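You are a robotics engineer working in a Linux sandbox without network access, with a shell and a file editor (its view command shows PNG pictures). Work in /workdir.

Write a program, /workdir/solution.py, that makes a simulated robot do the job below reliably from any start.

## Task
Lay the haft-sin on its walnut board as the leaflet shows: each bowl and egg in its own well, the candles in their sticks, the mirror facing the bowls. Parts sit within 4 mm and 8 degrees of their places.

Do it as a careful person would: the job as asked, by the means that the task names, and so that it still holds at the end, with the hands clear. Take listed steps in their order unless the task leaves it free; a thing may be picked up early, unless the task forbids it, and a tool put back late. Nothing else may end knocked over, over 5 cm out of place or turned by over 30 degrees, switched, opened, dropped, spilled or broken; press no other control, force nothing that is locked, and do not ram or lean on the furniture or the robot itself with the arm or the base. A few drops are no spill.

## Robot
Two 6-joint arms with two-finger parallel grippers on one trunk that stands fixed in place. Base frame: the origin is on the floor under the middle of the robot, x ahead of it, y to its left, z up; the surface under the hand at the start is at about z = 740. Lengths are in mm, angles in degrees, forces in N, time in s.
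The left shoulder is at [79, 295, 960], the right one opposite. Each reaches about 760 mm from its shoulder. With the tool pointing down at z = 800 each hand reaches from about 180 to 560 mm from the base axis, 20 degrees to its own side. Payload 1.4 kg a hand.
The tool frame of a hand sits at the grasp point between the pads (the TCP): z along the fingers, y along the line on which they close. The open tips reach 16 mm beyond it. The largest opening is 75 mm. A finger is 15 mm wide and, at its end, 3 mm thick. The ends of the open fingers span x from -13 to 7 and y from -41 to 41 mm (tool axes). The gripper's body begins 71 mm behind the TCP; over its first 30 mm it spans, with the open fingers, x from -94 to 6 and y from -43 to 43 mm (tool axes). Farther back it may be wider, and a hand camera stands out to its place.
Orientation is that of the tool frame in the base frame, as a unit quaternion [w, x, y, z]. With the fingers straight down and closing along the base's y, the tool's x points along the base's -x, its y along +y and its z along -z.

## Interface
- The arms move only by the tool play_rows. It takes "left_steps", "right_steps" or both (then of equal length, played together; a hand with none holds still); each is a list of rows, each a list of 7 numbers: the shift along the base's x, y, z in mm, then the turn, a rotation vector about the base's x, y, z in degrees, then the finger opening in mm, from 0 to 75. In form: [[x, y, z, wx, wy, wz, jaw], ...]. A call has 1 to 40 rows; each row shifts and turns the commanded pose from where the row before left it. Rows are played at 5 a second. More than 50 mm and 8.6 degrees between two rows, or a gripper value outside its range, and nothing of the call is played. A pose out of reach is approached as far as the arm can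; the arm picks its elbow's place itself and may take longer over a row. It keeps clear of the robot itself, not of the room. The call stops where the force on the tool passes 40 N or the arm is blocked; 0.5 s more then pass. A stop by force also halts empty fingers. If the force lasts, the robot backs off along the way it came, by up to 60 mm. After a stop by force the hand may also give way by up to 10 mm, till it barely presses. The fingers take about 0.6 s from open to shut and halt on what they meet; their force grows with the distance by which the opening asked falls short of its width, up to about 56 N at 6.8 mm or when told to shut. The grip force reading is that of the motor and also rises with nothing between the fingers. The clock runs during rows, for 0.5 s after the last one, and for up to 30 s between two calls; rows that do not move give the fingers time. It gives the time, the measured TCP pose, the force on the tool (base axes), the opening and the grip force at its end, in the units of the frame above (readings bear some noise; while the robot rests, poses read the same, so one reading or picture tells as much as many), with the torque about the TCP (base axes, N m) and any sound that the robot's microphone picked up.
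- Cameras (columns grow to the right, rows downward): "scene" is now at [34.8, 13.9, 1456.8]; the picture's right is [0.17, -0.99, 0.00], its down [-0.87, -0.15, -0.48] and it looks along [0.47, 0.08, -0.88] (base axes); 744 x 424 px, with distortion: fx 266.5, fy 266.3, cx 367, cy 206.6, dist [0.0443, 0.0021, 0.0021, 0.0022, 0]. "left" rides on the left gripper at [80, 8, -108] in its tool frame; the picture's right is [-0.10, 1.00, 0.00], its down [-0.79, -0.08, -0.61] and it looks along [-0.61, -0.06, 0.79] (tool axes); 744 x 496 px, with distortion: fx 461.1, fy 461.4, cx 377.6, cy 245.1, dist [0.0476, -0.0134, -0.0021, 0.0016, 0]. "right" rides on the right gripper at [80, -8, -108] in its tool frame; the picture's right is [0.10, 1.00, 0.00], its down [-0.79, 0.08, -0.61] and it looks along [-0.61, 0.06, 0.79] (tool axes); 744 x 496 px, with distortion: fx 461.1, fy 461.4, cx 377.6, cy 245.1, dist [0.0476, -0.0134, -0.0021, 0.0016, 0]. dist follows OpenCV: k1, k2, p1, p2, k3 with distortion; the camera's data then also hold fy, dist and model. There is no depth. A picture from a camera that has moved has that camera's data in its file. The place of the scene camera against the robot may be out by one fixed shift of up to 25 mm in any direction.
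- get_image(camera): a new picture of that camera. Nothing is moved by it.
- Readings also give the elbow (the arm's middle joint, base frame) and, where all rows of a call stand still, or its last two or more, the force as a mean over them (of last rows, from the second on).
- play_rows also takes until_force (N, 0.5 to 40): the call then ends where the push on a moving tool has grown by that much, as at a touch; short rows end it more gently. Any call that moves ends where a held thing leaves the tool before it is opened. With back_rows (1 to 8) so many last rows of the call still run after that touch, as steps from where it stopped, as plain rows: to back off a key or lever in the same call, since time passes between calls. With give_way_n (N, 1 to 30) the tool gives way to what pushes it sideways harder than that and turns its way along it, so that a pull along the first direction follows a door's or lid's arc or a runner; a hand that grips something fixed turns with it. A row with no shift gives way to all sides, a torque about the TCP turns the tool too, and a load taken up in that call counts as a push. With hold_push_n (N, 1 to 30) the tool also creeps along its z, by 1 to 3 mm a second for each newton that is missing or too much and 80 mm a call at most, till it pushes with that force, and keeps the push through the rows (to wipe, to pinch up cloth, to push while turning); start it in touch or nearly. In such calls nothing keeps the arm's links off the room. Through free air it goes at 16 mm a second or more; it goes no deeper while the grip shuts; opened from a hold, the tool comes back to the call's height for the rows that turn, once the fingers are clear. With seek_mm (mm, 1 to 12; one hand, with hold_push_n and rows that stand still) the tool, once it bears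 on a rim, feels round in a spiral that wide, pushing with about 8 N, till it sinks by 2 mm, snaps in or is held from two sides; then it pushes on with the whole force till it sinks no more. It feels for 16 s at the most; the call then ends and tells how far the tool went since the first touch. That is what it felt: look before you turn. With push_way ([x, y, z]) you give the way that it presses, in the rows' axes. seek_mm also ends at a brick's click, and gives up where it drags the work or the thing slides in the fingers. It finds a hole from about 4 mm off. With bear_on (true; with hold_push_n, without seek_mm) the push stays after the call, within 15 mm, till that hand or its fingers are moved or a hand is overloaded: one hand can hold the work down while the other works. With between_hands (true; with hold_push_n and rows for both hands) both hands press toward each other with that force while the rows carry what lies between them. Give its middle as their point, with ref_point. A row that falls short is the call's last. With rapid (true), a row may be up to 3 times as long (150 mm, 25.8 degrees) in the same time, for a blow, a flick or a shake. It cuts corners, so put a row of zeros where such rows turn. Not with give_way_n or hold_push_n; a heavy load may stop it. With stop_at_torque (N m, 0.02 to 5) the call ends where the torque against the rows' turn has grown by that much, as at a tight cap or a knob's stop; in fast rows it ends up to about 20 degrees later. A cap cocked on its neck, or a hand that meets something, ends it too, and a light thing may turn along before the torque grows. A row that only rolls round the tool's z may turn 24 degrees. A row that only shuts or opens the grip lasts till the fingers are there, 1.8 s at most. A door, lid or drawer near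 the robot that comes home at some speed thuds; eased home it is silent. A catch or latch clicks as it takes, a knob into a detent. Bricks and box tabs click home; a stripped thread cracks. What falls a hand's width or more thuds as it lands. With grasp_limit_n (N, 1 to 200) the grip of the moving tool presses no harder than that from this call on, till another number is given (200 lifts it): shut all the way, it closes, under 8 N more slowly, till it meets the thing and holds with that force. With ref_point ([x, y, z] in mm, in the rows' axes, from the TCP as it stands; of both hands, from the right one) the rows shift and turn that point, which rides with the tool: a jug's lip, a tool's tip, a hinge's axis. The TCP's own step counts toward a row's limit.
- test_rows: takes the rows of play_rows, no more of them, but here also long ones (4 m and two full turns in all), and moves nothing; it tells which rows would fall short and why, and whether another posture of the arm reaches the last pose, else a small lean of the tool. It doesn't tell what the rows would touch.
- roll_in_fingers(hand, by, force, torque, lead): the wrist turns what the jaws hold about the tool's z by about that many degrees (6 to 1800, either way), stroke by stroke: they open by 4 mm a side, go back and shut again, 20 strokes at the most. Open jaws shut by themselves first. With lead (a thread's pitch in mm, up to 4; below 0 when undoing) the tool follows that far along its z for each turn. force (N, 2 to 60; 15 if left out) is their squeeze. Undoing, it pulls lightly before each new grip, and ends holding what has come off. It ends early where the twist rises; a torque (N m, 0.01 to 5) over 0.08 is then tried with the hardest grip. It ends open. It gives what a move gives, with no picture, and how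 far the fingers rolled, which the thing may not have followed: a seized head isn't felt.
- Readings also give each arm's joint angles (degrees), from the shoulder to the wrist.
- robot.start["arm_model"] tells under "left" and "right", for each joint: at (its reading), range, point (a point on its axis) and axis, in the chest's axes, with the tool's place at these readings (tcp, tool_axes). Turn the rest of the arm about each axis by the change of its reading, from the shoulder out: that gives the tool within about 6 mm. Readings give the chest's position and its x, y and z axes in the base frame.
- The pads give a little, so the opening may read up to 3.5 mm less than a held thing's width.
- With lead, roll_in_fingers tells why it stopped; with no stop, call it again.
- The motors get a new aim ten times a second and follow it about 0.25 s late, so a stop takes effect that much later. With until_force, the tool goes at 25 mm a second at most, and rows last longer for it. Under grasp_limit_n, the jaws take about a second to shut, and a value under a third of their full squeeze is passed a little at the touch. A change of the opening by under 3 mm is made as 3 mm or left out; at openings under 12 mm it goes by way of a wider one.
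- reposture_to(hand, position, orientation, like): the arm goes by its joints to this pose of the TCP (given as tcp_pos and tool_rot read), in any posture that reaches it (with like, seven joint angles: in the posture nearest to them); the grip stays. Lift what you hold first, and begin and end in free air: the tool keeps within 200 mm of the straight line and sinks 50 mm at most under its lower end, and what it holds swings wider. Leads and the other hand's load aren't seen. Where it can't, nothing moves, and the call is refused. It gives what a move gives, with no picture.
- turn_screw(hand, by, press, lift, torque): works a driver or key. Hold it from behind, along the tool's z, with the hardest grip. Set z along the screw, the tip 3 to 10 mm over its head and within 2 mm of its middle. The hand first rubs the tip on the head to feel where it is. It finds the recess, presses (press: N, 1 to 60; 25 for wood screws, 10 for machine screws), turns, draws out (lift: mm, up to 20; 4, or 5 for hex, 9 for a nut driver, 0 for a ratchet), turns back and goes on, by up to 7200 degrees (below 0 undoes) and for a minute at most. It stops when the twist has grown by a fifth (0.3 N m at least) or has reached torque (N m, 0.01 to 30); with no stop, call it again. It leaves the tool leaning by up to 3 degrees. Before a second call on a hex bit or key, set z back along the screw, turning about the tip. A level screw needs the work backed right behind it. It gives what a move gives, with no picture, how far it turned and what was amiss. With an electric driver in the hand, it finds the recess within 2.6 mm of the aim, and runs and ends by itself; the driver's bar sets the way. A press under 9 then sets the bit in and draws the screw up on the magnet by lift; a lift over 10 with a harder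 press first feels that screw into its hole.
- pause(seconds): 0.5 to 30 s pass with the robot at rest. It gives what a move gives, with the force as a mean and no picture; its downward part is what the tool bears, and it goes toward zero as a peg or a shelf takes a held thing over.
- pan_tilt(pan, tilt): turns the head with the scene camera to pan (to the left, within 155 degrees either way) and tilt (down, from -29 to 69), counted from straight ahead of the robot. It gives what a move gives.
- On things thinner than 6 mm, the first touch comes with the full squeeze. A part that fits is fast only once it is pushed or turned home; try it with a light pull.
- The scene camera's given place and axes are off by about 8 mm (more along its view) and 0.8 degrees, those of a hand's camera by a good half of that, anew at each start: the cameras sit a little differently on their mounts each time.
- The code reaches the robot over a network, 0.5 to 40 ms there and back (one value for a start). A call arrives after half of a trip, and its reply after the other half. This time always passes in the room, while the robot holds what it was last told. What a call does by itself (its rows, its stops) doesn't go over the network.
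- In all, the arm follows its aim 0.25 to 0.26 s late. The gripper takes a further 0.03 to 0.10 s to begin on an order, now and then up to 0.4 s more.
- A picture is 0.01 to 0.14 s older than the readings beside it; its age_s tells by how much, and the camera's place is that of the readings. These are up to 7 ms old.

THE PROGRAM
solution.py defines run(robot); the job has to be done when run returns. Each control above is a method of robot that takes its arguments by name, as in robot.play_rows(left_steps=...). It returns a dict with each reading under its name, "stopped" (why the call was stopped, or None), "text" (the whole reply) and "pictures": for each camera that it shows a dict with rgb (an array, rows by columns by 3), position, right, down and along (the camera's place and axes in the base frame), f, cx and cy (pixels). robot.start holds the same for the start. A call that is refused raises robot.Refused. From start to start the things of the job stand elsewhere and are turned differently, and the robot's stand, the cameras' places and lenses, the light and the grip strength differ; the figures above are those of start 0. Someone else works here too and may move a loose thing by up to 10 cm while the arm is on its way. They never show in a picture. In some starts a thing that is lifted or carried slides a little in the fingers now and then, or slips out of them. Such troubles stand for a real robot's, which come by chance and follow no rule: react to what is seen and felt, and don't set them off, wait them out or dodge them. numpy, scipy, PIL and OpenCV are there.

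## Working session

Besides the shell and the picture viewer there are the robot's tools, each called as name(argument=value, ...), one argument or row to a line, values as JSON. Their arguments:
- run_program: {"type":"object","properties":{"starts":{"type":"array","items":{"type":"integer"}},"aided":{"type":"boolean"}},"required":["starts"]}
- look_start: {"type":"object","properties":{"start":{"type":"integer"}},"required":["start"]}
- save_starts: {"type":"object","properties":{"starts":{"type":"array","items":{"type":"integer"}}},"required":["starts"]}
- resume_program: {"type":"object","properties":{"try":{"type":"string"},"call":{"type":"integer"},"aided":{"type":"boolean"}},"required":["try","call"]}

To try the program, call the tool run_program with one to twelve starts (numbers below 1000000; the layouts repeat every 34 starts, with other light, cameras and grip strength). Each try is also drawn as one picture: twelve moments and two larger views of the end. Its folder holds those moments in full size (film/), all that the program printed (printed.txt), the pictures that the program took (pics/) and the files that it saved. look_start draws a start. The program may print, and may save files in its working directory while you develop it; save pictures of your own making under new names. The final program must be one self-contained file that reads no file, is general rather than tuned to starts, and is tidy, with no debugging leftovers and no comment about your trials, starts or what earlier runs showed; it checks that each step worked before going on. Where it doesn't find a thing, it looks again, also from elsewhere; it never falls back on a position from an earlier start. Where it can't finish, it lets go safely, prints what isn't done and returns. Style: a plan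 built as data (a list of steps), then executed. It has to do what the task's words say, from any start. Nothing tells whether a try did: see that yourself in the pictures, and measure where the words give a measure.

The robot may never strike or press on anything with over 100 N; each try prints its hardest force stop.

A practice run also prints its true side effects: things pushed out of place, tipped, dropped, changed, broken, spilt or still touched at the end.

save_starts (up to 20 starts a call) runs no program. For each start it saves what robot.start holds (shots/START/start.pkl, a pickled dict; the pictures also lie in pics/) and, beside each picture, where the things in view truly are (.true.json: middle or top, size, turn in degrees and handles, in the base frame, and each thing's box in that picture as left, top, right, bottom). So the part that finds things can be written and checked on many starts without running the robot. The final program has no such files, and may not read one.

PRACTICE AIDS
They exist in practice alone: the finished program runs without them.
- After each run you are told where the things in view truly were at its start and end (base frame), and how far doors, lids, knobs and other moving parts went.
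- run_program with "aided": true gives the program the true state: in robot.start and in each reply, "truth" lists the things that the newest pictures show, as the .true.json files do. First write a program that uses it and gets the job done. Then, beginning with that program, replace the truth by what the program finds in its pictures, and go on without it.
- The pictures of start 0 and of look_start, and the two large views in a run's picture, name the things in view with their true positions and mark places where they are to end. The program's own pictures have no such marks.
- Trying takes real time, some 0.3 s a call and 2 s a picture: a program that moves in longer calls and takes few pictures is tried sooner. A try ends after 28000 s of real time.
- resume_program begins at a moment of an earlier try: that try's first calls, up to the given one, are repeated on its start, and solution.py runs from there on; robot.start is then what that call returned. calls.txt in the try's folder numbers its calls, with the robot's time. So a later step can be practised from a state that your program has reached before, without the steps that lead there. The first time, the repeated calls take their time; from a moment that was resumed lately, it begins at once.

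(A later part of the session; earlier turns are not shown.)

```bash
cd /workdir && cat src/e_fit.py src/d_shapes.py dbg.py build.sh calls.py
```

```text
# ---------------------------------------------------------------- fitting shapes to pictures

def outline(view, shape, pose, others):
    """The shape's contour where the picture can show it: points (own frame), pixels and normals."""
    points, tangents = shape.contour(pose.local(view.pose.p))
    uv, normal = view.edge_marks(view.pose.inv() @ pose, points, tangents, 0 * tangents)
    chosen = np.nonzero(view.inside(uv))[0]
    chosen = chosen[np.unique(np.round(uv[chosen] / 2.5), axis=0, return_index=True)[1]]
    chosen = chosen[~view.hides(pose(points[chosen]), others)]
    return points[chosen], uv[chosen], normal[chosen]


def slide(view, uv, normal, reach):
    """The shift within `reach` pixels at which a contour lies best on edges, and how well (0 to 1)."""
    maps, score = view.edge_maps, np.zeros((2 * reach + 1,) * 2, np.float32)
    ways = np.round(np.arctan2(normal[:, 1], normal[:, 0]) / np.pi * len(maps)).astype(int) % len(maps)
    for way, (u, v) in zip(ways, np.round(uv).astype(int) + MARGIN):
        score += maps[way, v - reach:v + reach + 1, u - reach:u + reach + 1]
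    shifts = square(reach)
    score = score.ravel() / (len(uv) + 30) * (1 - 0.1 * (shifts ** 2).sum(1) / reach ** 2)
    return shifts[score.argmax()], score.max()


def sweep(views, shape, pose, shifts, others):
    """Of all these shifts of a pose, the one at which the shape's contour lies best on edges, and how well (0 to 1)."""
    total, count = np.zeros(len(shifts)), 5
    for view in views:
        points, _, normal = outline(view, shape, pose, others)
        total += view.edge_strength(view.project(pose(points[::2]) + shifts[:, None]), normal[::2]).sum(1)
        count += len(points[::2])
    return pose.moved(shifts[total.argmax()]), total.max() / count


def snap(view, uv, normal, reach):
    """Offsets of the nearest clear edges along the normals, and their strength."""
    offsets = np.arange(-reach - 3, reach + 3.1, 0.5)
    slope = gaussian_filter1d(view.profiles(view.colours, uv, normal, offsets), 1.4, axis=1, order=1)
    response = 2 * norm(slope, axis=-1)[:, 5:-5]
    offsets = offsets[5:-5]
    crest = np.pad((response[:, 1:-1] >= response[:, :-2]) & (response[:, 1:-1] >= response[:, 2:]), ((0, 0), (1, 1)))
    merit = crest * np.tanh(response / 14) * np.exp(-0.7 * (offsets / reach) ** 2)
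    near = np.abs(offsets - offsets[merit.argmax(1)][:, None]) < 0.6
    return peaks(np.where(near, response, 0) * (merit.max(1) > 0)[:, None], offsets)


def fit_shape(views, shape, prior, prior_cov, others, reach=8, start=None):
    """Fit a shape's pose to pictures, searching `reach` pixels in the first; gives the pose and the share of edges found."""
    pose, share, view = start or prior, 0.0, views[0]
    points, uv, normal = outline(view, shape, pose, others)
    if len(points) < 15:
        return pose, share
    if reach:
        found = (uv + slide(view, uv, normal, reach)[0])[::4]
        pose, _ = adjust(pose, lambda p: (view.project(p(points[::4])) - found).ravel(), prior, prior_cov, 3.0, 5.0)
    for reach in (4, 2.5, 2):
        matches, count = [], 0
        for view in views:
            points, uv, normal = outline(view, shape, pose, others)
            if len(points):
                shift, strength = snap(view, uv, normal, reach)
                good, count = strength > 4, count + len(points)
                matches.append((view, points[good], (uv + normal * shift[:, None])[good], normal[good]))
        if sum(len(match[1]) for match in matches) < 10:
            return pose, 0.0

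        def misses(p):
            return np.concatenate([((v.project(p(x)) - found) * n).sum(1) for v, x, found, n in matches])

        pose, _ = adjust(pose, misses, prior, prior_cov, 1.5, 0.7)
        share = (np.abs(misses(pose)) < 1.1).sum() / count
    return pose, share


def measure(view, shape, prior, prior_cov, others, reach, start=None):
    """Fit a shape to one picture. A fit may catch on the wrong one of two close edges, so a poor one is tried again."""
    fits = [fit_shape([view], shape, prior, prior_cov, others, reach, start)]
    for step in (-1.5, 1.5) if fits[0][1] < 0.88 else ():
        fits.append(fit_shape([view], shape, prior, prior_cov, others, 0, fits[0][0].moved(step * view.pose.R[:, 1])))
    best = max(fits, key=lambda fit: fit[1])
    return best if best[1] > fits[0][1] + 0.04 else fits[0]


def best_fit(views, shape, poses, shifts, cov, others):
    """Try all these poses with all these shifts and fit from the most promising; gives what fit_shape gives."""
    trials = sorted((sweep(views, shape, pose, shifts, others) for pose in poses), key=lambda trial: -trial[1])
    return max((fit_shape(views, shape, pose, cov, others, 0) for pose, _ in trials[:3]), key=lambda fit: fit[1])


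def leaning_fit(view, shape, pose, reach, others, upright_fit):
    """If a shape that leans explains the picture clearly better than a poor upright fit, that fit; else the upright one."""
    if upright_fit[1] > 0.75:
        return upright_fit
    base = Pose.upright(pose.p, pose.yaw)
    poses = [base @ Pose(R=turn(angle * DEG * way)) for angle in range(2, 17, 2) for way in ring(1, 0, 12)]
    poses = [tipped.raised(pose.p[2] - tipped(shape.points)[:, 2].min()) for tipped in poses]
    fit = best_fit([view], shape, poses, level_shifts(reach), standing(2, 3, 2, 1), others)
    return fit if fit[1] > upright_fit[1] + 0.08 else upright_fit


def lattice(*axes):
    """All shifts that are made of whole steps along these axes, each given as a step and the most steps either way."""
    counts = np.meshgrid(*[np.arange(-most, most + 1) for _, most in axes])
    return sum(count.reshape(-1, 1) * np.asarray(step) for count, (step, _) in zip(counts, axes))


def level_shifts(reach):
    return lattice(((reach / 8, 0, 0), 8), ((0, reach / 8, 0), 8))


def standing(shift, yaw=0.01, tilt=0.01, height=0.3):
    """Covariance of a thing that stands on a known level."""
    return np.diag(np.array([shift, shift, height, tilt * DEG, tilt * DEG, yaw * DEG]) ** 2)


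def gripped(tool, pose, shift, angle):
    """Covariance of a held part that may have slid and swung between the pads by so many mm and degrees."""
    carry = np.kron(np.eye(2), tool.R)
    carry[:3, 3:] = -skew(pose.p - tool.p) @ tool.R
    return carry @ np.diag(np.array([shift, 0.6, shift, 0.7 * DEG, angle * DEG, 0.7 * DEG]) ** 2) @ carry.T


# ---------------------------------------------------------------- shapes

class Piece:
    """A convex solid; `sharp` if its outline is known well enough to be fitted to pictures."""

    def __init__(self, points, sharp=True):
        self.hull = ConvexHull(points)
        self.points, self.sharp = self.hull.points[self.hull.vertices], sharp
        self.planes = np.unique(np.round(self.hull.equations, 4), axis=0)

    def distance(self, points):
        """Distance of points from the solid, a little short near its edges; negative inside."""
        return (points @ self.planes[:, :3].T + self.planes[:, 3]).max(-1)

    def blocks(self, eye, points, grow):
        """Whether the solid lies between the eye and each point."""
        start = self.planes[:, :3] @ eye + self.planes[:, 3] - grow
        rate = (points - eye) @ self.planes[:, :3].T
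        crossing = -start / np.where(np.abs(rate) < 1e-9, 1e-9, rate)
        enter, leave = np.where(rate < 0, crossing, 0).max(1), np.where(rate < 0, 1, crossing).min(1)
        return enter < np.minimum(leave, 1)

    def edges(self):
        """Rows of point, tangent and both faces' normals along the solid's edges."""
        normals, rows = self.hull.equations[:, :3], []
        for face, neighbours in enumerate(self.hull.neighbors):
            for corner, other in enumerate(neighbours):
                if other > face and normals[face] @ normals[other] < 0.9999:
                    a, b = self.hull.points[np.delete(self.hull.simplices[face], corner)]
                    rows += [np.r_[p, unit(b - a), normals[face], normals[other]] for p in stitches(a, b)]
        return np.array(rows)

    def skin(self, spacing):
        """Points spread over the surface."""
        mix = np.array([(i, j, 12 - i - j) for i in range(13) for j in range(13 - i)]) / 12
        points = np.vstack([self.points, (mix @ self.hull.points[self.hull.simplices]).reshape(-1, 3)])
        return points[np.unique(np.round(points / spacing), axis=0, return_index=True)[1]]


def stitches(a, b):
    count = int(norm(b - a) / 2) + 1
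    return a + (b - a) * (np.arange(count)[:, None] + 0.5) / count


def ring(radius, z, count=40):
    angle = np.arange(count) * 2 * np.pi / count
    return np.c_[radius * np.cos(angle), radius * np.sin(angle), np.full(count, z)]


def band(radius, z, slope):
    """A circle drawn on a round surface whose normal rises by `slope` degrees."""
    return ring(radius, z), ring(np.cos(slope * DEG), np.sin(slope * DEG))


def lathe(*profile, sharp=True):
    return Piece(np.vstack([ring(r, z, 40 if sharp else 16) for r, z in profile]), sharp)


def box(xs, ys, zs):
    return Piece([(x, y, z) for x in xs for y in ys for z in zs])


def arch(x, half, bottom, top):
    angle = np.linspace(0, np.pi, 21)
    outline = np.r_[[[half, bottom]], np.c_[half * np.cos(angle), 79 + (top - 79) * np.sin(angle)], [[-half, bottom]]]
    return np.c_[np.full(len(outline), x), outline]


class Shape:
    """Convex pieces and lines drawn on them; the origin is in the middle of the underside."""

    def __init__(self, pieces, lines=()):
        self.pieces = pieces
        self.points = np.vstack([piece.points for piece in pieces])
        self.height, self.radius = self.points[:, 2].max(), norm(self.points[:, :2], axis=1).max()
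        self.middle = UP * self.height / 2
        self.skin = np.vstack([piece.skin(7) for piece in pieces])
        rows = []
        for piece in pieces:
            if piece.sharp:
                edges = piece.edges()
                gaps = [other.distance(edges[:, :3]) for other in pieces if other is not piece]
                rows.append(edges[np.min(gaps + [np.ones(len(edges))], axis=0) > 0.3])
        for loop, normals in lines:
            sides = zip(loop, np.roll(loop, 1, 0), np.broadcast_to(normals, loop.shape))
            rows += [np.r_[p, unit(b - a), normal, 0, 0, 0] for a, b, normal in sides for p in stitches(a, b)]
        self.edges = np.vstack(rows)
        ways = np.vstack([ring(np.cos(a), np.sin(a), 12) for a in np.arange(-2, 3) * 0.7])
        self.envelope = Piece(self.points[(ways @ self.points.T).argmax(1)])

    def laid(self, spot, yaw, tilt, roll=0.0):
        """The pose in which it touches the ground with its middle over a spot, leaning by `tilt` toward `yaw`."""
        R = turn(UP * yaw) @ turn(np.array([0, tilt, 0])) @ turn(UP * roll)
        return Pose(spot - [*(R @ self.middle)[:2], (self.points @ R[2]).min()], R)

    def contour(self, eye):
        """Points and tangents of the outlines and creases seen from the eye (in the shape's frame)."""
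        points, tangents, first, second = np.split(self.edges, 4, axis=1)
        sight = unit(eye - points)
        a, b = (first * sight).sum(1), (second * sight).sum(1)
        crease = ((first * second).sum(1) < 0.3) & (np.minimum(a, b) >= 0) & (np.maximum(a, b) > 0.2)
        chosen = np.nonzero((a * b < 0) | crease)[0]
        for piece in self.pieces:
            chosen = chosen[~piece.blocks(eye, points[chosen], -0.25)]
        return points[chosen], tangents[chosen]


def bowl(*contents):
    return Shape([lathe((16.3, 0), (16.3, 10.3)), lathe((16.3, 10.3), (22.3, 15), (26.5, 20), (27, 34.8)), lathe(*contents, sharp=False)],
                 [band(25.2, 34.6, 90), band(27, 30.7, 0)])


EGG = Shape([lathe((11.5, 0), (12.4, 1), (12.4, 11), (8, 14)),
             lathe(*[(19.3 * np.sin(a) * (1 + 0.1 * np.cos(a)), 37.7 - 25.6 * np.cos(a)) for a in np.linspace(0.15, 3, 14)])],
            [band(*circle) for circle in ((12.4, 11, 15), (18.8, 27.4, -20), (18.9, 29, -15), (19.5, 38.4, 3), (19.3, 40, 8),
                                          (16.6, 49.3, 26), (16, 50.7, 30))])
SHAPES = {
    "garlic": bowl((21, 35), (19, 46), (3, 57)), "apple": bowl((15, 34), (22, 45), (21, 58), (13, 68), (2, 70)),
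    "sprouts": bowl((22, 35), (24, 60)), "senjed": bowl((24, 35), (20, 44), (8, 49)),
    "coins": bowl((23, 35), (21, 40), (12, 45)), "sumac": bowl((23, 35), (8, 41)), "samanu": bowl((23, 35), (10, 37)),
    "pink egg": EGG, "yellow egg": EGG,
    "stick": Shape([lathe((20, 0), (20, 9.2), (5, 18)), lathe((5, 19), (8.3, 31), (5, 42), sharp=False),
                    lathe((5, 42), (13.35, 48), (13.35, 68))], [band(8.7, 68, 90), band(20, 9.2, 25)]),
    "candle": Shape([lathe((8, 0), (8, 78), (3, 85)), lathe((1, 85), (1, 92), sharp=False)]),
    "foot": Shape([box((-16, 16), (-27.5, 27.5), (0, 7)), box((-11.8, 11.8), (-24.8, 24.8), (7, 23.5))],
                  [(np.array([(-4.6, -15.7, 23.5), (-4.6, 15.7, 23.5), (4.6, 15.7, 23.5), (4.6, -15.7, 23.5)]), UP)]),
    "mirror": Shape([box((-3, 3), (-14.8, 14.8), (0, 17)), Piece(np.r_[arch(-4, 28.6, 17, 114), arch(4, 28.6, 17, 114)])],
                    [(arch(-4, 24.1, 21, 108), (-1, 0, 0))]),
    "board": Shape([box(BOARD_HALF[0] * np.array([-1, 1]), BOARD_HALF[1] * np.array([-1, 1]), (-22, -1.6))]),
    "candle holder": Shape([lathe((16, 0), (16, 16))]),
    "mirror holder": Shape([box((-12, 12), (-25, 25), (0, 17))]),
}

# The hand in its tool frame. A finger's pad lies in the plane y = 0; rows are z, x from, x to, thickness.
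FINGER = [Piece([(x, y, z) for z, back, front, thick in rows for x in (back, front) for y in (0, thick)])
          for rows in (((17, -11, 4, 3), (0, -21, 5, 6), (-20, -35, 5, 11)),
                       ((-20, -35, 5, 11), (-38, -58, 6, 21)), ((-38, -58, 6, 21), (-50, -97, 6, 30), (-67, -100, 6, 30)))]
HAND = [box((-97, 6), (-56, 56), (-105, -62)), Piece(np.r_[ring(34, -85, 12), ring(34, -205, 12)] + [-44, 0, 0]),
        box((-145, -44), (-36, 36), (-205, -133)), box((-15, 80), (-16, 16), (-128, -112)), box((66, 102), (-27, 27), (-135, -99))]
FINGER_POINTS = np.vstack([piece.skin(12) for piece in FINGER] + [piece.points for piece in FINGER])
HAND_POINTS = np.vstack([piece.skin(30) for piece in HAND])


def hand_distance(tool, opening, points):
    """Least distance (up to 40 mm) of the hand from these points."""
    local = tool.local(points)
    local = local[(np.abs(local - [-20, 0, -94]) < [165, 110, 150]).all(1)]
    folded = np.c_[local[:, 0], np.abs(local[:, 1]) - opening / 2, local[:, 2]]
    return min([piece.distance(local).min(initial=40) for piece in HAND] + [piece.distance(folded).min(initial=40) for piece in FINGER])


def hand_points(opening):
    fingers = FINGER_POINTS + [0, opening / 2, 0]
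    return np.r_[HAND_POINTS, fingers, fingers * [1, -1, 1]]


def finger_frames(tool, width):
    """Frames of both fingers; one is mirrored."""
    return [tool @ Pose((0, side * width / 2, 0), np.diag([1, side, 1])) for side in (1, -1)]




import pickle, traceback, time
np.set_printoptions(precision=1, suppress=True, linewidth=200)
LOG = []
STATE = {}
OUT = open('log.txt', 'w', buffering=1)
_print = print
def print(*a, **k):
    _print(*a, **k, file=OUT)
    if isinstance(a[0], str) and (': ' in a[0] or a[0].startswith(('The haft', 'BOARD', 'calls'))): _print(*[x[:150] if isinstance(x, str) and 'Traceback' not in x else x for x in a])
KIND = {'garlic bowl': 'garlic', 'sumac bowl': 'sumac', 'coin bowl': 'coins', 'oleaster bowl': 'senjed', 'apple bowl': 'apple', 'sprout bowl': 'sprouts', 'pudding bowl': 'samanu', 'pink painted egg ornament': 'pink egg', 'yellow painted egg ornament': 'yellow egg', 'brass candlestick': 'stick', 'red candle': 'candle', 'brass mirror foot': 'foot', 'arched mirror': 'mirror'}
def note(what, name, d=None, *more):
    print(what, name, *([] if d is None else [d[:3], d[3:] / DEG]), *[round(float(m), 2) if not isinstance(m, str) else m for m in more])
import sys
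def record(job, arm, view, seen):
    f = sys._getframe(2); tag = f.f_code.co_name; tag += ' ' + (f.f_locals['part'].kind if 'part' in f.f_locals else '')
    pic = STATE['reply']['pictures'][arm.name if arm else 'scene']
    P = lambda p: (p.p, p.R)
    LOG.append(dict(cam=arm.name if arm else 'scene', tag=tag, pic={k: x for k, x in pic.items() if k != 'rgb'}, p=view.pose.p, R=view.pose.R, fingers=[P(f) for f in view.fingers],
        truth=STATE['reply'].get('truth'), tracked=bool(seen), board=job.table and P(job.table.pose), things=job.table and [(t.kind, *P(t.pose)) for t in job.table.things()],
        load=arm and arm.load and job.table.things().index(arm.load), tool=arm and P(arm.pose()), q=arm and arm.q, lean=arm and arm.lean, width=arm and arm.width, call=STATE['calls']))
    if arm: note(f'#{len(LOG)-1} c{STATE["calls"]}', tag, *([view.pose - view.predicted, seen[2]] if seen else []))
class Spy:
    def __init__(s, robot): s.r = robot; STATE['calls'] = 0; STATE['play'] = []
    def __getattr__(s, n):
        f = getattr(s.r, n)
        if n in ('start', 'Refused') or not callable(f): return f
        def g(**k):
            STATE['calls'] += 1; r = f(**k)
            if n == 'get_image': STATE['reply'] = r
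            else:
                STATE['time'] = r.get('time_s')
                STATE['play'].append((STATE['calls'], n, k, {a: b for a, b in r.items() if a not in ('pictures', 'truth')}))
                if r.get('stopped'): print('STOPPED', STATE['calls'], r['stopped'])
                for key in r:
                    if 'sound' in key and r[key]: print('SOUND', STATE['calls'], r[key])
            return r
        return g
def true_parts(job, entries):
    T = []
    for e in entries[::-1]:
        for t in e['truth']:
            if not any(u['name'] == t['name'] and norm(np.subtract(u['centre'], t['centre'])) < 3 for u in T): T.append(t)
    B = [t for e in LOG for t in e['truth'] if 'board' in t['name']][-1]
    to = job.table.pose @ Pose.upright(np.array(B['centre']) + [0, 0, 11], (B['yaw'] + 90) * DEG).inv()
    return [(KIND[t['name']], to @ Pose.upright([*t['centre'][:2], t['foot_top_z'][0]], (t['yaw'] + 90) * DEG), t) for t in T if t['name'] in KIND]
def compare(job):
    print('stock', *[f"{p.kind}:{p.merit:.2f}" for p in job.table.parts if hasattr(p, 'merit')])
_run = run
def run(robot):
    try: _run(Spy(robot))
    except Exception: print(traceback.format_exc())
    finally:
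        pickle.dump(dict(log=LOG, play=STATE['play'], start={k: v for k, v in robot.start.items() if k != 'pictures'} | {'pictures': {c: {a: b for a, b in p.items() if a != 'rgb'} for c, p in robot.start['pictures'].items()}}), open('log.pkl', 'wb')); print('calls', STATE['calls'], 'pics', len(LOG), 'time', STATE.get('time'), 'cpu', round(time.process_time()))
#!/bin/bash
# usage: build.sh file...   (concatenates the sources into solution.py)
cd /workdir; cat "$@" > solution.py; python3 -m py_compile solution.py && wc -l solution.py
from dv import *
d=pickle.load(open(f'runs/{sys.argv[1]}/log.pkl','rb'))
for n,name,k,rep in d['play']:
    if int(sys.argv[2])<=n<=int(sys.argv[3]):
        h='left' if 'left_steps' in k or k.get('hand')=='left' else 'right';S=np.array(k.get(h+'_steps',[[0]*7]))
        t=[l for l in rep['text'].split('\n') if not l.startswith(('left_','right_','time','chest','head'))]
        print(n,name[:4],h[0],len(S),S[:,:3].sum(0).round(1),np.array(rep[h+'_tcp_pos']),np.delete(rep[h+'_joint angles'],2),np.array(rep[h+'_wrist_force']).round(),' '.join(t)[:170])
```

```bash
cd /workdir && ls runs | tail -30; for s in 120 200 188; do echo "=== $s"; grep -n "candle" runs/022_start$s/log.txt | head -70 | cut -c1-170; done
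```

```text
017_start37
017_start38
017_start40
017_start41
017_start42
017_start43
017_start44
017_start45
017_start46
017_start47
018_start102
018_start104
018_start107
018_start108
018_start110
018_start115
018_start120
018_start126
019_start110
020_start110
021_start102
021_start110
022_start104
022_start107
022_start110
022_start120
022_start188
022_start194
022_start198
022_start200
=== 120
40:candidate candle [  94.5 -228.3  -18.4] [-0.  0. -0.] 0.92 0.77 1.0
41:candidate candle [  98.1 -388.2  -18.3] [-0. -0.  0.] 0.83 0.75 1.0
42:candidate candle [ -5.9 246.8 -18.3] [ 0. -0.  0.] 0.32 0.37 1.0
62:stock garlic:0.97 apple:0.92 pink egg:0.87 yellow egg:0.87 samanu:0.86 stick:0.85 sprouts:0.85 foot:0.85 coins:0.83 stick:0.82 mirror:0.81 sumac:0.81 candle:0.77 candl
171:== left candle candle left 40 Grip(width=16, height=48, depth=3, headings=None, cost=0, spare=20) left candle 0 3
172:#46 c182 pick candle
173:refit candle [-5.6  4.3 -0.4] [-0. -0.  0.] 0.91
174:grasp candle [ 0.5  0.3 -0.4] [-0.3 -0.4 -0. ] 0.47 15.1
175:#47 c189 pick candle
176:gripped candle [-0.5  0.8  0.7] [ 0.2  0.1 -0.1] 0.76
177:#48 c192 aim candle
178:hold candle [-3.1 -0.2  2.4] [ 0.  -1.7 -0. ] 0.72
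179:hold+ candle [-5.8 -0.3  4.6] [ 0.1 -5.6 -0.1] 1.0
181:aim left candle [ 7.9 -3.   9.1] [-0.7 -5.1 -0.5] 6.7
182:#49 c202 aim candle [0.7 0.  0.5] [ 0.  -0.2  0. ] 26.0
183:hold candle [-0.  -0.   0.2] [-0.  -0.4  0. ] 1.0
185:aim left candle [-0.3  0.5  1.8] [-0.2 -2.6 -0.1] 1.7
186:#50 c211 aim candle [-0.1  0.1 -0.2] [0.  0.1 0. ] 41.0
187:hold candle [0.  0.  0.2] [-0.1 -0.1  0.1] 0.95
189:aim left candle [ 0.2  0.2 -0. ] [-0.  -0.8 -0.2] 0.51
220:hold candle [-0.6 -0.1  0.6] [-0.  -0.6  0. ] 0.97
222:pressed left candle [ 6.1 -0.8  0.3] [0. 0. 0.] 1.9
223:#52 c243 aim candle [-0.1 -0.2 -0.7] [-0.1  0.1 -0. ] 38.0
224:hold candle [-0.7 -0.1  0.6] [-0.  -0.8  0. ] 0.87
226:aim left candle [ -6.1  -0.2 -12.9] [-0.1  0.8 -0.1] 4.49
227:#53 c252 aim candle [ 0.  -0.1  0.1] [-0.1 -0.   0. ] 32.0
228:hold candle [-0.7 -0.1  0.5] [ 0.  -0.7  0. ] 0.49
229:hold+ candle [-18.5   0.6   7. ] [ -0.3 -20.2   0.3] 0.71
231:aim left candle [18.  -0.8  5.6] [ -1.5 -19.5  -0.3] 19.06
232:#54 c255 aim candle [0.1 0.2 0.3] [-0.1 -0.1  0.1] 72.0
233:hold candle [0.  0.1 0.1] [-0.   0.2  0. ] 0.69
234:hold+ candle [-1.4  0.3  4.9] [-0.5  7.1 -0.1] 0.67
236:aim left candle [ 0.9  1.2 11.2] [-0.1 -0.  -0.2] 4.55
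237:#55 c263 aim candle [-0.7  0.1 -0.7] [-0.1  0.3  0. ] 91.0
238:hold candle [-0.1  0.1  0.2] [-0.1  0.1  0. ] 0.71
239:hold+ candle [ 2.2 -0.1  1.1] [-0.1  4.6 -0.2] 0.69
241:aim left candle [-1.3 -2.1 -2. ] [-0.   0.7 -0.2] 2.36
242:#56 c267 aim candle [-0.6 -0.1 -0.7] [-0.2  0.2  0. ] 94.0
243:hold candle [-0.1  0.1  0.2] [-0.1  0.1  0. ] 0.65
244:hold+ candle [1.9 0.  3.1] [-0.2  8.7 -0.2] 0.65
246:aim left candle [-0.6 -0.7 -1.2] [-0.   0.6 -0. ] 0.89
275:hold candle [0.2 0.1 0.1] [-0.   0.4 -0. ] 0.78
276:hold+ candle [12.4 -0.7 -6.5] [ 0.6  4.7 -0.2] 0.94
278:pressed left candle [0.7 0.4 7.4] [0. 0. 0.] 3.18
289:hold candle [ 1.5 -0.2  0.1] [ 0.2  0.6 -0.1] 0.86
291:pressed left candle [ 2.3 -0.5 -4.8] [0. 0. 0.] 1.39
292:#59 c309 carry_out candle [ 0.2  0.3 -0. ] [ 0.1 -0.1  0.1] 53.0
293:seated? candle [-1.7  1.1  1.2] [-8.  5. -0.] 0.42
295:seated? candle [-1.9  0.8  1.1] [-6.9 -3.8 -0. ] 0.48
297:seated? candle [ 1.7 -5.2  1.2] [ 8.4 -0.8 -0.2] 0.39
298:left candle: the candle isn't in its place; trying again
300:seated? candle [ 3.5 -0.7  1.3] [-7.4  1.1 -0.1] 0.51
301:candidate candle [149.9 119.6 -17.6] [0. 0. 0.] 0.59 0.31 1.0
302:fallen candle [144.1 113.9 -20.4] [-3.1 86.   8.9] 0.13 0.74 1.0 85.93
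303:FOUND candle [189.6 120.  -17.2] 85.92531531993346 0.5821963407945524
305:candidate candle [151.9 117.9 -18.3] [-0. -0.  0.] 0.53 0.24 1.0
306:fallen candle [198.2 124.4   8.8] [ 118.1   11.5 -129. ] 0.16 0.79 1.0 85.13
307:FOUND candle [152.9 117.4  12.7] 85.13412493067703 0.6634841792660128
308:== left candle candle left -50 Grip(width=16, height=48, depth=3, headings=None, cost=0, spare=20) left candle 0 35
309:#64 c320 pick candle [ 0.2 -0.6  0.6] [-0.  -0.1 -0.1] 29.0
310:refit candle [1.6 0.5 0.5] [0.  0.1 0.2] 0.91
311:grasp candle [ 2.2 -0.3  0.9] [-0.3 -0.6 -0.5] 1.51 15.1
312:#65 c326 pick candle
313:gripped candle [0. 0. 0.] [0. 0. 0.] 0.0
314:#66 c329 aim candle [ 0.4 -0.9  0.8] [0.  0.2 0. ] 224.0
315:hold candle [-0.8  0.1 -0.2] [-0.1  0.1 -0.1] 0.48
316:hold+ candle [-11.7   0.1  15. ] [-0.  14.3 -0. ] 0.76
318:aim left candle [ -6.5  -2.4 -19.9] [-12.3  -1.1  -0.5] 8.84
319:#67 c332 aim candle [ 0.  -0.2 -1.3] [0.2 0.1 0.1] 232.0
320:hold candle [ 1.6 -0.1  2.1] [0.3 2.1 0.1] 0.39
=== 200
41:candidate candle [  77.4 -232.7  -18.7] [ 0. -0.  0.] 0.92 0.75 1.0
42:candidate candle [  83.8 -392.4  -18. ] [ 0.  0. -0.] 0.84 0.75 1.0
43:candidate candle [ -5.2 255.3 -17.4] [-0.  0. -0.] 0.35 0.39 1.0
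63:stock garlic:0.93 sumac:0.91 apple:0.87 samanu:0.86 foot:0.86 sprouts:0.86 pink egg:0.85 stick:0.82 yellow egg:0.80 mirror:0.80 stick:0.79 senjed:0.75 candle:0.75 coin
158:== left candle candle left 35 Grip(width=16, height=48, depth=3, headings=None, cost=0, spare=20) left candle 0 2
159:#42 c172 pick candle
160:refit candle [-1.7  7.2 -0.4] [-0. -0. -0.] 0.93
161:grasp candle [ 0.4 -0.8  1.3] [-0.7 -0.6  0.2] 0.83 15.0
162:#43 c177 pick candle
163:gripped candle [0.7 0.1 0.6] [ 0.2 -0.  -0.2] 0.85
164:#44 c180 aim candle [0.6 0.4 0.2] [ 0.1 -0.1  0.1] 39.0
165:hold candle [ 1.1 -0.1 -0.2] [-0.1  0.8  0.1] 0.54
166:hold+ candle [-6.5 -1.2  4.4] [ 0.7 -8.6 -0.4] 1.0
168:aim left candle [ 8.3 -4.6 11.6] [-3.  -7.8 -0.3] 7.25
169:#45 c191 aim candle [-0.2 -0.1  0.7] [-0.1  0.  -0.1] 63.0
170:hold candle [-0.   0.1 -0.1] [-0.1  0.7  0.1] 0.97
172:aim left candle [-2.6 -0.9  0.2] [-0.5 -1.1 -0.6] 2.89
173:#46 c196 aim candle [-0.1  0.1  0.4] [-0.1  0.  -0. ] 55.0
174:hold candle [-0.1  0.1 -0.2] [-0.1  0.7  0.1] 0.99
176:aim left candle [0.2 0.6 0.1] [-0.2 -1.2 -0.2] 0.88
205:hold candle [-1.   0.1  0.1] [-0.1 -0.4  0. ] 1.0
207:pressed left candle [ 9.4 -2.1  3.3] [0. 0. 0.] 2.89
208:#48 c226 aim candle [-0.9  0.2 -0.2] [-0.1  0.2 -0. ] 66.0
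209:hold candle [-1.   0.2 -0.2] [-0.1 -0.3  0.1] 0.89
211:aim left candle [-2.2  0.4 -8.6] [-0.2  0.  -0. ] 2.85
212:#49 c228 aim candle [-0.8  0.1 -0. ] [-0.1  0.2 -0. ] 63.0
213:hold candle [-1.1  0.4 -0.3] [-0.2 -0.3  0.1] 0.58
214:hold+ candle [-16.7   0.3   7.7] [-0.4 -8.9  0.2] 0.65
216:aim left candle [-0.4 -0.1 -1.1] [-0.2 -0.4 -0.1] 0.48
244:hold candle [-0.6  0.2 -0.7] [-0.   0.1 -0. ] 1.0
246:pressed left candle [ 4.8 -1.2  1.8] [0. 0. 0.] 1.27
247:#51 c257 aim candle [-0.4  0.3  0.2] [-0.   0.1  0. ] 61.0
248:hold candle [-0.3  0.2 -0.9] [-0.   0.4 -0. ] 0.58
249:hold+ candle [-15.6   0.3   6.8] [-0.3 -8.7  0.2] 0.65
251:aim left candle [-3.2  1.6 -0.6] [-0.   0.7  0.1] 3.42
252:#52 c262 aim candle [-0.4  0.   0.2] [-0.   0.1 -0.1] 60.0
253:hold candle [-0.9  0.3 -0.7] [-0.  -0.2 -0. ] 0.56
254:hold+ candle [-16.2   0.3   2.2] [  0.4 -16.8  -0.1] 0.7
256:aim left candle [14.6 -3.6  4.8] [ -4.4 -16.4  -0.7] 15.78
257:#53 c265 aim candle [-0.4  0.4  0.4] [-0.2 -0.   0. ] 93.0
258:hold candle [ 0.3  0.  -0. ] [ 0.   0.4 -0. ] 0.67
259:hold+ candle [-0.4 -0.   2. ] [-0.2  2.5 -0.1] 0.71
261:aim left candle [ 2.4 -0.8 12. ] [-0.5 -0.4  0.1] 4.17
262:#54 c270 aim candle [-0.5  0.6 -0.5] [-0.   0.1 -0. ] 113.0
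263:hold candle [0.3 0.  0.3] [ 0.   0.3 -0. ] 0.62
264:hold+ candle [2.4 0.1 4.5] [-0.7 10.3  0.1] 0.68
266:aim left candle [-0.2  0.2 -1.9] [0.3 0.4 0.3] 0.73
294:hold candle [0.1 0.2 0.6] [ 0.3  0.8 -0.1] 0.56
295:hold+ candle [-18.3  -1.3  10.8] [ 0.3 -3.5 -0. ] 0.85
297:pressed left candle [ 27.   -8.  -11.5] [0. 0. 0.] 4.69
299:#57 c302 aim candle
300:hold candle [1.5 1.3 0. ] [-0.9  1.2 -0. ] 0.6
301:hold+ candle [ 28.6   0.2 -20.7] [ 0.5 25.   0. ] 0.5
303:aim left candle [ 1.1 -3.  11.7] [0.9 1.2 0.1] 5.33
304:#58 c310 aim candle
305:hold candle [ 4.5  1.2 -0.4] [-0.8  3.5 -0. ] 0.53
306:hold+ candle [ 30.5   1.6 -19.2] [-1.4 31.3  0.4] 0.68
308:aim left candle [-29.7   7.1  16.2] [ 7.8 30.3  0.5] 41.02
309:#59 c313 aim candle
310:hold candle [ 0.4 -0.  -0.6] [ 0.1  0.7 -0.1] 0.47
311:hold+ candle [ 3.2 -1.2 -1.1] [ 0.  20.7  0.3] 0.73
313:aim left candle [-9.7  2.3  5.8] [ 5.6 21.7 -0.1] 17.26
314:#60 c316 aim candle
315:hold candle [-0.8 -0.3  0.5] [ 0.1 -0.  -0. ] 0.8
317:aim left candle [-8.3  2.7  0.3] [0.6 2.7 0.1] 8.99
318:#61 c322 aim candle
319:hold candle [-1.7 -0.2 -0.1] [0.  1.7 0.1] 0.71
320:hold+ candle [ 2.5  0.9 -7.9] [-0.2  7.8  0.7] 0.73
322:aim left candle [ 0.1 -0.1  1.2] [ 0.8  2.6 -0.1] 1.59
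341:hold candle [-5.   1.2  0.7] [-0.4 -0.6 -0.7] 0.58
=== 188
41:candidate candle [  94.4 -228.2  -18.2] [ 0. -0. -0.] 0.91 0.8 1.0
42:candidate candle [  98.5 -388.3  -18.4] [ 0. -0. -0.] 0.86 0.72 1.0
43:candidate candle [ -9.4 243.2 -18.1] [ 0. -0.  0.] 0.27 0.38 1.0
63:stock garlic:0.95 apple:0.86 samanu:0.85 foot:0.84 pink egg:0.84 stick:0.83 stick:0.82 candle:0.80 yellow egg:0.80 sprouts:0.80 coins:0.79 sumac:0.79 senjed:0.78 mirro
212:== left candle candle left 40 Grip(width=16, height=48, depth=3, headings=None, cost=0, spare=20) left candle 0 3
213:#53 c211 pick candle
214:refit candle [-5.3  4.8 -0.4] [-0. -0. -0.] 0.78
215:grasp candle [ 0.8 -0.8 -1. ] [-0.7 -1.  -0. ] 1.26 14.8
216:#54 c218 pick candle
217:gripped candle [0.4 0.9 0.6] [-0.2  0.   0.1] 0.77
218:#55 c221 aim candle
219:hold candle [ 1.2  0.2 -1. ] [-0.2  1.1  0.2] 0.55
220:hold+ candle [-6.7 -1.1  5.3] [ 0.4 -5.9 -0.3] 1.0
222:aim left candle [ 7.5 -3.9 10.5] [-1.  -5.4 -0.4] 6.77
223:#56 c232 aim candle [ 0.5 -0.2  0.5] [-0.  -0.2 -0.1] 27.0
224:hold candle [ 0.1 -0.  -0. ] [ 0.1 -0.  -0.1] 1.0
226:aim left candle [-2.1  0.2  0.9] [-0.3 -1.7 -0.4] 2.5
227:#57 c239 aim candle [-0. -0.  0.] [ 0.  0. -0.] 30.0
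228:hold candle [ 0. -0. -0.] [ 0.1 -0.  -0.1] 0.98
230:aim left candle [-0.9  0.4 -1.7] [-0.1 -0.9 -0.3] 0.9
260:hold candle [-0.9 -0.2  0.6] [ 0.2 -0.6 -0.1] 0.97
262:pressed left candle [ 6.4 -1.1  0.1] [0. 0. 0.] 1.91
263:#59 c270 aim candle [ 0.1 -0.2 -0.2] [-0.1  0.  -0. ] 35.0
264:hold candle [-1.  -0.1  0.7] [ 0.1 -0.9 -0.1] 0.84
266:aim left candle [ -4.6   0.4 -11.5] [-0.1  1.1 -0.1] 3.62
267:#60 c277 aim candle [ 0.2 -0.3  0.4] [-0.  -0.1 -0.1] 29.0
268:hold candle [-0.7 -0.1  0.4] [ 0.2 -0.6 -0.1] 0.5
269:hold+ candle [-15.7  -0.3   6.9] [  0.5 -16.9  -0.2] 0.65
271:aim left candle [15.1 -1.8  4.1] [ -2.1 -16.1  -0.4] 16.21
272:#61 c280 aim candle [-0.1  0.1  0.5] [-0.1  0.   0. ] 57.0
273:hold candle [-0.   0.1  0. ] [-0.1  0.3  0. ] 0.66
274:hold+ candle [-3.8  0.   3.7] [-0.4  2.   0. ] 0.62
276:aim left candle [1.  1.4 9.6] [-0.2  0.3  0.1] 3.97
277:#62 c286 aim candle [-0.3  0.1 -0.3] [-0.1  0.1 -0. ] 67.0
278:hold candle [-0.   0.2  0.1] [-0.1  0.3  0. ] 0.68
279:hold+ candle [ 0.2 -2.3  4.6] [ 0.3 18.6  0.1] 0.76
281:aim left candle [ 0.3 -2.  -5.4] [ 1.6 19.  -0. ] 10.17
282:#63 c289 aim candle [-0.5 -0.7 -0.2] [-0.2  0.1 -0.2] 36.0
283:hold candle [-0.1  0.1 -0.4] [-0.  0. -0.] 0.76
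284:hold+ candle [ 0.3  0.1 -0.7] [0.2 1.5 0.3] 0.67
286:aim left candle [-3.9 -1.   9.6] [ 0.1  1.4 -0.1] 7.59
313:hold candle [-0.6 -0.1 -0. ] [ 0.1 -0.4 -0.1] 0.86
315:pressed left candle [ 5.7 -0.5  8.3] [0. 0. 0.] 1.05
316:#65 c322 aim candle [ 0.1 -0.1 -0.3] [ 0.   0.  -0.1] 37.0
317:hold candle [-3.3 -0.4  1.9] [ 0.2 -2.1 -0.1] 0.65
318:hold+ candle [  5.6   2.2 -15.1] [0.  9.7 0.2] 0.6
320:aim left candle [-1.1  1.  -4. ] [-0.2 -1.3  0. ] 1.78
321:#66 c328 aim candle [ 0.  -0.1 -0.2] [-0.   0.1  0. ] 35.0
322:hold candle [-3.3 -0.4  1.9] [ 0.2 -2.1 -0.1] 0.62
323:hold+ candle [-4.1 -0.4  2.2] [ 0.6 -6.  -0. ] 0.67
325:aim left candle [0.7 0.6 0.2] [-0.1 -0.7 -0.3] 0.99
326:#67 c332 aim candle [-0.2 -0.1 -0.2] [-0.   0.1 -0. ] 38.0
327:hold candle [-3.2 -0.4  1.8] [ 0.2 -2.  -0.1] 0.62
328:hold+ candle [-3.9 -0.4  2. ] [ 0.6 -5.9 -0. ] 0.67
330:aim left candle [-1.1  0.3 -0.5] [-0.1 -0.2 -0.3] 0.97
358:hold candle [-0.2 -0.  -0.4] [ 0.1 -0.2 -0.1] 0.76
359:hold+ candle [ 4.5  0.7 -4. ] [ 0.3 -2.3  0.2] 0.73
361:pressed left candle [ 4.7 -0.2  8.1] [0. 0. 0.] 0.58
363:#70 c364 aim candle
364:hold candle [-3.8  2.  -1.4] [-1.  -2.3 -0.2] 0.44
365:hold+ candle [  3.4   2.3 -17.5] [-0.3 -2.8 -0.1] 0.49
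366:left candle: the candle can't be made out in the fingers; trying again
367:#71 c367 aim candle
368:hold candle [-2.7 -0.2  1.4] [ 0.2 -1.8 -0.1] 0.4
369:hold+ candle [ 15.1   0.9 -20.4] [ 0.2 15.4  0.3] 0.36
370:seat candle holder [ 0.5 -1.4  3.3] [-0.  0. -0.] 0.4
372:#72 c378 aim candle
373:hold candle [ 0. -2. -1.] [1.1 0.  0.1] 0.2
374:hold+ candle [  2.   -2.7 -22.9] [0.2 0.4 0. ] 0.33
375:seat candle holder [1.9 0.3 2.5] [ 0. -0. -0.] 0.21
```

```bash
cd /workdir && cat src/c_view.py | sed -n 1,278p
```

```text
# ---------------------------------------------------------------- pictures

MARGIN = 70


class View:
    """One picture with its lens, the camera's pose and, for a hand's camera, the fingers' frames as it sees them."""

    def __init__(self, picture, pose, fingers=()):
        self.rgb = np.asarray(picture["rgb"])
        self.height, self.width = self.rgb.shape[:2]
        self.focal = np.array([picture["f"], picture.get("fy", picture["f"])])
        self.centre = np.array([picture["cx"], picture["cy"]])
        self.dist = picture.get("dist", np.zeros(5))
        self.pose, self.fingers, self.on_board = pose, fingers, False
        self.colours = cv2.GaussianBlur(self.rgb.astype(np.float32), (0, 0), 0.6)
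        self.log = np.log(self.colours + 25)

    @cached_property
    def edge_maps(self):
        """How clearly an edge passes each pixel, for eight ways of its normal; padded by MARGIN."""
        smooth = cv2.GaussianBlur(self.colours, (0, 0), 0.8)
        gx, gy = (cv2.Sobel(smooth, cv2.CV_32F, *d) / 8 for d in ((1, 0), (0, 1)))
        xx, xy, yy = (cv2.GaussianBlur((a * b).sum(-1), (0, 0), 0.8) for a, b in ((gx, gx), (gx, gy), (gy, gy)))
        maps = [np.maximum((xx - yy) * np.cos(a) + 2 * xy * np.sin(a), 0) ** 2 / (xx + yy + 40) ** 2
                for a in np.arange(8, dtype=np.float32) * np.pi / 4]
        return np.pad([cv2.dilate(m, None) for m in maps], ((0, 0), (MARGIN, MARGIN), (MARGIN, MARGIN)))

    @cached_property
    def finger_mask(self):
        return self.cover([], 3)

    def edge_strength(self, uv, normal):
        """How clearly an edge with this normal passes each of these pixels."""
        ways = np.round(np.arctan2(normal[:, 1], normal[:, 0]) / np.pi * 8).astype(int) % 8
        u, v = np.moveaxis(np.clip(np.round(uv).astype(int), -1, [self.width, self.height]) + MARGIN, -1, 0)
        return self.edge_maps[ways, v, u]

    def hides(self, points, things):
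        """Which points lie behind the fingers or behind one of these things."""
        blocked, eye = np.zeros(len(points), bool), self.pose.p
        solids = [(self.pose @ frame, FINGER) for frame in self.fingers]
        for thing in things:
            middle = thing.middle - eye
            aside = norm(np.cross(unit(points - eye), middle), axis=1)
            if (aside < 3 + np.hypot(thing.shape.height / 2, thing.shape.radius)).any():
                solids.append((thing.pose, thing.shape.pieces))
        for frame, pieces in solids:
            for piece in pieces:
                blocked |= piece.blocks(frame.local(eye), frame.local(points), 1.0)
        return blocked

    def pixels(self, local):
        """Pixels of points given in the camera's frame."""
        depth = np.maximum(local[..., 2], 5.0)
        x, y = np.clip(local[..., 0] / depth, -1.8, 1.8), np.clip(local[..., 1] / depth, -1.8, 1.8)
        k1, k2, p1, p2, k3 = self.dist
        r2 = x * x + y * y
        radial = 1 + r2 * (k1 + np.minimum(r2, 2) * (k2 + r2 * k3))
        return np.stack([x * radial + 2 * p1 * x * y + p2 * (r2 + 2 * x * x),
                         y * radial + p1 * (r2 + 2 * y * y) + 2 * p2 * x * y], -1) * self.focal + self.centre

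    def project(self, points):
        return self.pixels(self.pose.local(points))

    def inside(self, uv, border=5):
        return ((uv >= border) & (uv < np.array([self.width, self.height]) - 1 - border)).all(-1)

    def at(self, image, uv):
        """Nearest-pixel values."""
        return image[np.clip(np.round(uv[..., 1]).astype(int), 0, self.height - 1),
                     np.clip(np.round(uv[..., 0]).astype(int), 0, self.width - 1)]

    def cover(self, things, grow):
        """Mask of the pixels that the fingers and these things take up."""
        mask = np.zeros((self.height, self.width), np.uint8)
        hulls = [frame(piece.points) for frame in self.fingers for piece in FINGER]
        hulls += [np.vstack([frame(FINGER[-1].points[FINGER[-1].points[:, 2] < -45]) for frame in self.fingers])] if hulls else []
        hulls += [self.pose.local(thing.pose(piece.points)) for thing in things for piece in thing.shape.pieces]
        for hull in hulls:
            if (hull[:, 2] > 10).sum() > 2:
                uv = np.round(self.pixels(hull[hull[:, 2] > 10])).astype(np.int32)
                cv2.fillConvexPoly(mask, cv2.convexHull(uv), 1)
        return cv2.dilate(mask, np.ones((2 * grow + 1, 2 * grow + 1), np.uint8))

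    def edge_marks(self, frame, points, tangents, outward):
        """Pixels and outward normals of contour points of a frame given relative to the camera."""
        local = frame(points)
        uv = self.pixels(local)
        along = self.pixels(local + 0.1 * tangents @ frame.R.T) - uv
        normal = unit(np.stack([along[:, 1], -along[:, 0]], -1))
        away = ((self.pixels(local + 0.1 * outward @ frame.R.T) - uv) * normal).sum(1)
        return uv, normal * np.where(away < 0, -1, 1)[:, None]

    def profiles(self, image, uv, normal, offsets):
        """Values of an image across the contour, averaged a little along it."""
        side = np.stack([normal[:, 1], -normal[:, 0]], -1)[:, None]
        grid = uv[:, None] + offsets[None, :, None] * normal[:, None]
        maps = [(grid + k * side).astype(np.float32) for k in (-1, 0, 1)]
        return sum(cv2.remap(image, m, None, cv2.INTER_LINEAR, borderMode=cv2.BORDER_REPLICATE) for m in maps) / 3


def square(reach):
    """All whole pixel shifts up to this reach, row by row."""
    return np.moveaxis(np.mgrid[-reach:reach + 1, -reach:reach + 1][::-1], 0, -1).reshape(-1, 2)


def peaks(response, offsets):
    """Strongest local maximum of each row: its offset and its height."""
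    inner = response[:, 1:-1]
    inner = np.where((inner >= response[:, :-2]) & (inner >= response[:, 2:]), inner, -1e9)
    rows, best = np.arange(len(response)), inner.argmax(1) + 1
    a, b, c = response[rows, best - 1], response[rows, best], response[rows, best + 1]
    shift = np.clip(0.5 * (a - c) / np.minimum(a - 2 * b + c, -1e-9), -1, 1)
    return offsets[best] + shift * (offsets[1] - offsets[0]), inner.max(1)


def adjust(pose, misses, prior, prior_cov, noise, width):
    """Robust Gauss-Newton fit of a pose to pixel misses, held by a prior. Also gives the data's information."""
    stiffness = np.linalg.inv(prior_cov)
    probes = np.diag([.01, .01, .01, 1e-4, 1e-4, 1e-4])
    for scale in (4 * width, 2 * width, width, width, width):
        miss = misses(pose)
        slope = np.array([(misses(pose.moved(d)) - miss) / d.sum() for d in probes]).T
        weighted = slope.T / (1 + (miss / scale) ** 2) / noise ** 2
        information = weighted @ slope
        pose = pose.moved(-np.linalg.solve(information + stiffness, weighted @ miss + stiffness @ (pose - prior)))
    return pose, information


# ---------------------------------------------------------------- the board

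# Board frame: origin in the middle of its top, x toward the mirror, y to the left.
BOARD_HALF = np.array([115.0, 170.0])
BOWLS = ["garlic", "sumac", "coins", "senjed", "apple", "sprouts", "samanu"]
WELLS = {"garlic": (-72, 120), "sumac": (-72, 40), "coins": (-72, -40), "senjed": (-72, -120),
         "apple": (4, 80), "sprouts": (4, 0), "samanu": (4, -80), "pink egg": (4, 143), "yellow egg": (4, -143),
         "left stick": (78, 112), "right stick": (78, -112)}


RING, LABEL, SEAM, RIM = range(4)


def board_marks():
    """Contour points on the brass rings, labels, seams and rim: point, tangent, bright-to-dark way, type, group."""
    def line(centre, way, half, kind, spacing=5):
        tangent = np.cross(UP, way)
        points = centre + np.linspace(-half, half, int(2 * half / spacing) + 1)[:, None] * tangent
        return np.c_[points, np.tile(np.r_[tangent, way, kind], (len(points), 1))]

    groups, (ahead, left, _) = [], np.eye(3)
    angle = np.arange(40) * np.pi / 20
    radial = np.c_[np.cos(angle), np.sin(angle), 0 * angle]
    for name, (x, y) in WELLS.items():
        radius = 13.9 if "egg" in name else 21.37 if "stick" in name else 17.87
        groups.append(np.c_[[x, y, 0.45] + radius * radial, np.cross(UP, radial), radial, np.full(40, RING)])
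        if name in BOWLS:
            groups.append(np.vstack([line([x - 32.05, y, 0] + sign * way * size, sign * way, half, LABEL, spacing)
                                     for way, size, half, spacing in ((ahead, 5.8, 25, 5), (left, 28.27, 3, 2))
                                     for sign in (1, -1)]))
    rest = [line([45, 0, -0.25], ahead, 165, SEAM), line([99, 0, 0], -ahead, 25, LABEL, 3)]
    for sign in (1, -1):
        rest += [line([x, sign * 28.5, -0.25], left, 6, SEAM, 1.5) for x in (55, 107)]
        rest += [line([-35, sign * 140, -0.25], ahead, 25, SEAM), line([-35, sign * 40, -0.25], ahead, 7, SEAM)]
        rest += [line(sign * ahead * 115, -sign * ahead, 165, RIM, 6), line(sign * left * 170, -sign * left, 110, RIM, 6)]
    groups.append(np.vstack(rest))
    marks = np.vstack(groups)
    return (*np.split(marks[:, :9], 3, axis=1), marks[:, 9], np.concatenate([[k] * len(g) for k, g in enumerate(groups)]))


MARKS = board_marks()


def match_board(view, camera, hidden, reach):
    """Match each ring and label within `reach` pixels: their middles on the board and in the picture."""
    points, tangents, darker, kinds, group = MARKS
    smooth = cv2.GaussianBlur(view.log[..., 1], (0, 0), 1.5)
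    gx, gy = (cv2.Sobel(smooth, cv2.CV_32F, *d) / 8 for d in ((1, 0), (0, 1)))
    maps = [gx, gy] + [cv2.Sobel(g, cv2.CV_32F, *d) / 8 for g, d in ((gx, (1, 0)), (gx, (0, 1)), (gy, (0, 1)))]
    pad = reach + 31
    maps = np.pad(np.stack(maps, -1) * (1 - hidden)[..., None], ((pad, pad), (pad, pad), (0, 0)))
    uv, normal = view.edge_marks(camera.inv(), points, tangents, darker)
    near, scores = view.inside(uv, -30), {}
    for k in range(group.max()):
        members = np.nonzero((group == k) & near)[0]
        if len(members) > 12:
            scores[k] = 0
            for i in members:
                (u, v), (x, y) = np.round(uv[i]).astype(int) + pad, normal[i]
                kernel = [0, 0, -50 * x * x, -100 * x * y, -50 * y * y] if kinds[i] == RING else [-10 * x, -10 * y, 0, 0, 0]
                window = maps[v - reach:v + reach + 1, u - reach:u + reach + 1]
                scores[k] = scores[k] + np.clip(window @ np.float32(kernel), -0.3, 1) / (group == k).sum()
    middles, found = [], []
    if scores:
        total = cv2.GaussianBlur(sum(cv2.dilate(s, np.ones((13, 13))) for s in scores.values()), (0, 0), 3)
        shifts = square(reach)
        agreement = np.exp(-((shifts - shifts[total.argmax()]) ** 2).sum(1) / 650)
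        for k, score in scores.items():
            best = (score.ravel() * agreement).argmax()
            if score.ravel()[best] > 0.3:
                middles.append(points[group == k].mean(0))
                found.append(view.pixels(camera.local(middles[-1])) + shifts[best])
    return np.array(middles), np.array(found)


def track_board(view, prior, prior_cov, hidden, rough=False):
    """The camera's pose in the board's frame, its information and the number of marks that fit; None if too few do."""
    points, tangents, darker, kinds, _ = MARKS
    camera = prior
    for reach in (50, 14) if rough else ():
        middles, found = match_board(view, camera, hidden, reach)
        if len(middles) < 3:
            return None
        camera, _ = adjust(camera, lambda c: (view.pixels(c.local(middles)) - found).ravel(), prior, prior_cov, 2, 2)
    side_shows = (kinds == RIM) & (((camera.p - points) * darker).sum(1) < 0)
    darker = np.where(side_shows[:, None], -darker, darker)
    green = np.ascontiguousarray(view.log[..., 1])
    for reach in (6, 3, 2) if rough else (14, 7, 3, 2):
        uv, normal = view.edge_marks(camera.inv(), points, tangents, darker)
        offsets = np.arange(-reach - 5, reach + 5.1, 0.5)
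        profile = view.profiles(green, uv, normal, offsets)
        ridge, step = -200 * gaussian_filter1d(profile, 2.4, order=2), -33 * gaussian_filter1d(profile, 1.6, order=1)
        response = np.choose(kinds.astype(int)[:, None], [ridge, step, -1.5 * (ridge + np.abs(step)), step])
        shift, strength = peaks(response[:, 9:-9], offsets[9:-9])
        visible = view.inside(uv, 4) & (view.at(hidden, uv) == 0)
        good = visible & (strength > 0.6)
        if good.sum() < 20:
            return None
        found = (uv + normal * shift[:, None])[good]

        def misses(c):
            return ((view.pixels(c.local(points[good])) - found) * normal[good]).sum(1)

        camera, information = adjust(camera, misses, prior, prior_cov, 1.0, max(0.5, reach / 5))
    fitting = (np.abs(misses(camera)) < 0.8).sum()
    return (camera, information, fitting) if fitting > max(20, 0.4 * visible.sum()) else None


def search_board(view, around, span, hidden):
    """The board's pose within `span` mm of a point, from its pattern of labels and wells, and how well that matches."""
    grain, best = 3.0, (-1, None)
    offsets = np.arange(-span - 180, span + 181, grain)
    grid = np.stack([*np.meshgrid(offsets, offsets, indexing="ij"), np.zeros((len(offsets),) * 2)], -1)
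    x, y = np.meshgrid(np.arange(-123, 124, grain), np.arange(-177, 178, grain), indexing="ij")
    pattern = 0.4 * ((np.abs(x) > BOARD_HALF[0]) | (np.abs(y) > BOARD_HALF[1])) * (x > -100)
    for name, (a, b) in WELLS.items():
        pattern = pattern + ((np.abs(x - a + 32) < 6) & (np.abs(y - b) < 28)) * (name in BOWLS)
    pattern = cv2.GaussianBlur(pattern.astype(np.float32), (0, 0), 1.0)
    light = cv2.GaussianBlur(view.log[..., 1], (0, 0), 1.0)
    for yaw in np.arange(-24, 25, 2) * DEG:
        frame = Pose.upright([*around[:2], BOARD_Z], yaw)
        uv = view.project(frame(grid)).astype(np.float32)
        top, shown = cv2.remap(light, uv, None, cv2.INTER_LINEAR), np.float32(view.inside(uv) & (view.at(hidden, uv) == 0))
        detail = (top - cv2.blur(top * shown, (13, 13)) / (cv2.blur(shown, (13, 13)) + 1e-3)) * shown
        match = cv2.matchTemplate(np.clip(detail, -0.4, 0.8), pattern - cv2.blur(pattern, (13, 13)), cv2.TM_CCOEFF_NORMED)
        i, j = np.unravel_index(match.argmax(), match.shape)
        if match[i, j] > best[0]:
            best = (match[i, j], frame @ Pose((offsets[i] - x[0, 0], offsets[j] - y[0, 0], 0)))
    return best[::-1]


def calibrate(arm):
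    """Fit the arm's calibration to the sightings (motor angles, lean, camera pose, covariance) of its camera."""
    sightings = arm.sightings
    for _ in range(3 if len(sightings) < 12 else 1):
        information = np.diag(CAL_SPREAD ** -2.0)
        pull = information @ (CAL_MEAN - arm.cal)
        for q, lean, seen, cov in sightings:
            camera, slope = arm.camera(q, lean)
            miss, weight = seen - camera, np.linalg.inv(cov + spread(0.35, 0.08))
            if len(sightings) >= 12:
                weight = weight / (1 + miss @ weight @ miss / 30)
            information = information + slope.T @ weight @ slope
            pull = pull + slope.T @ weight @ miss
        arm.cal_cov = np.linalg.inv(information)
        arm.cal = arm.cal + arm.cal_cov @ pull
```

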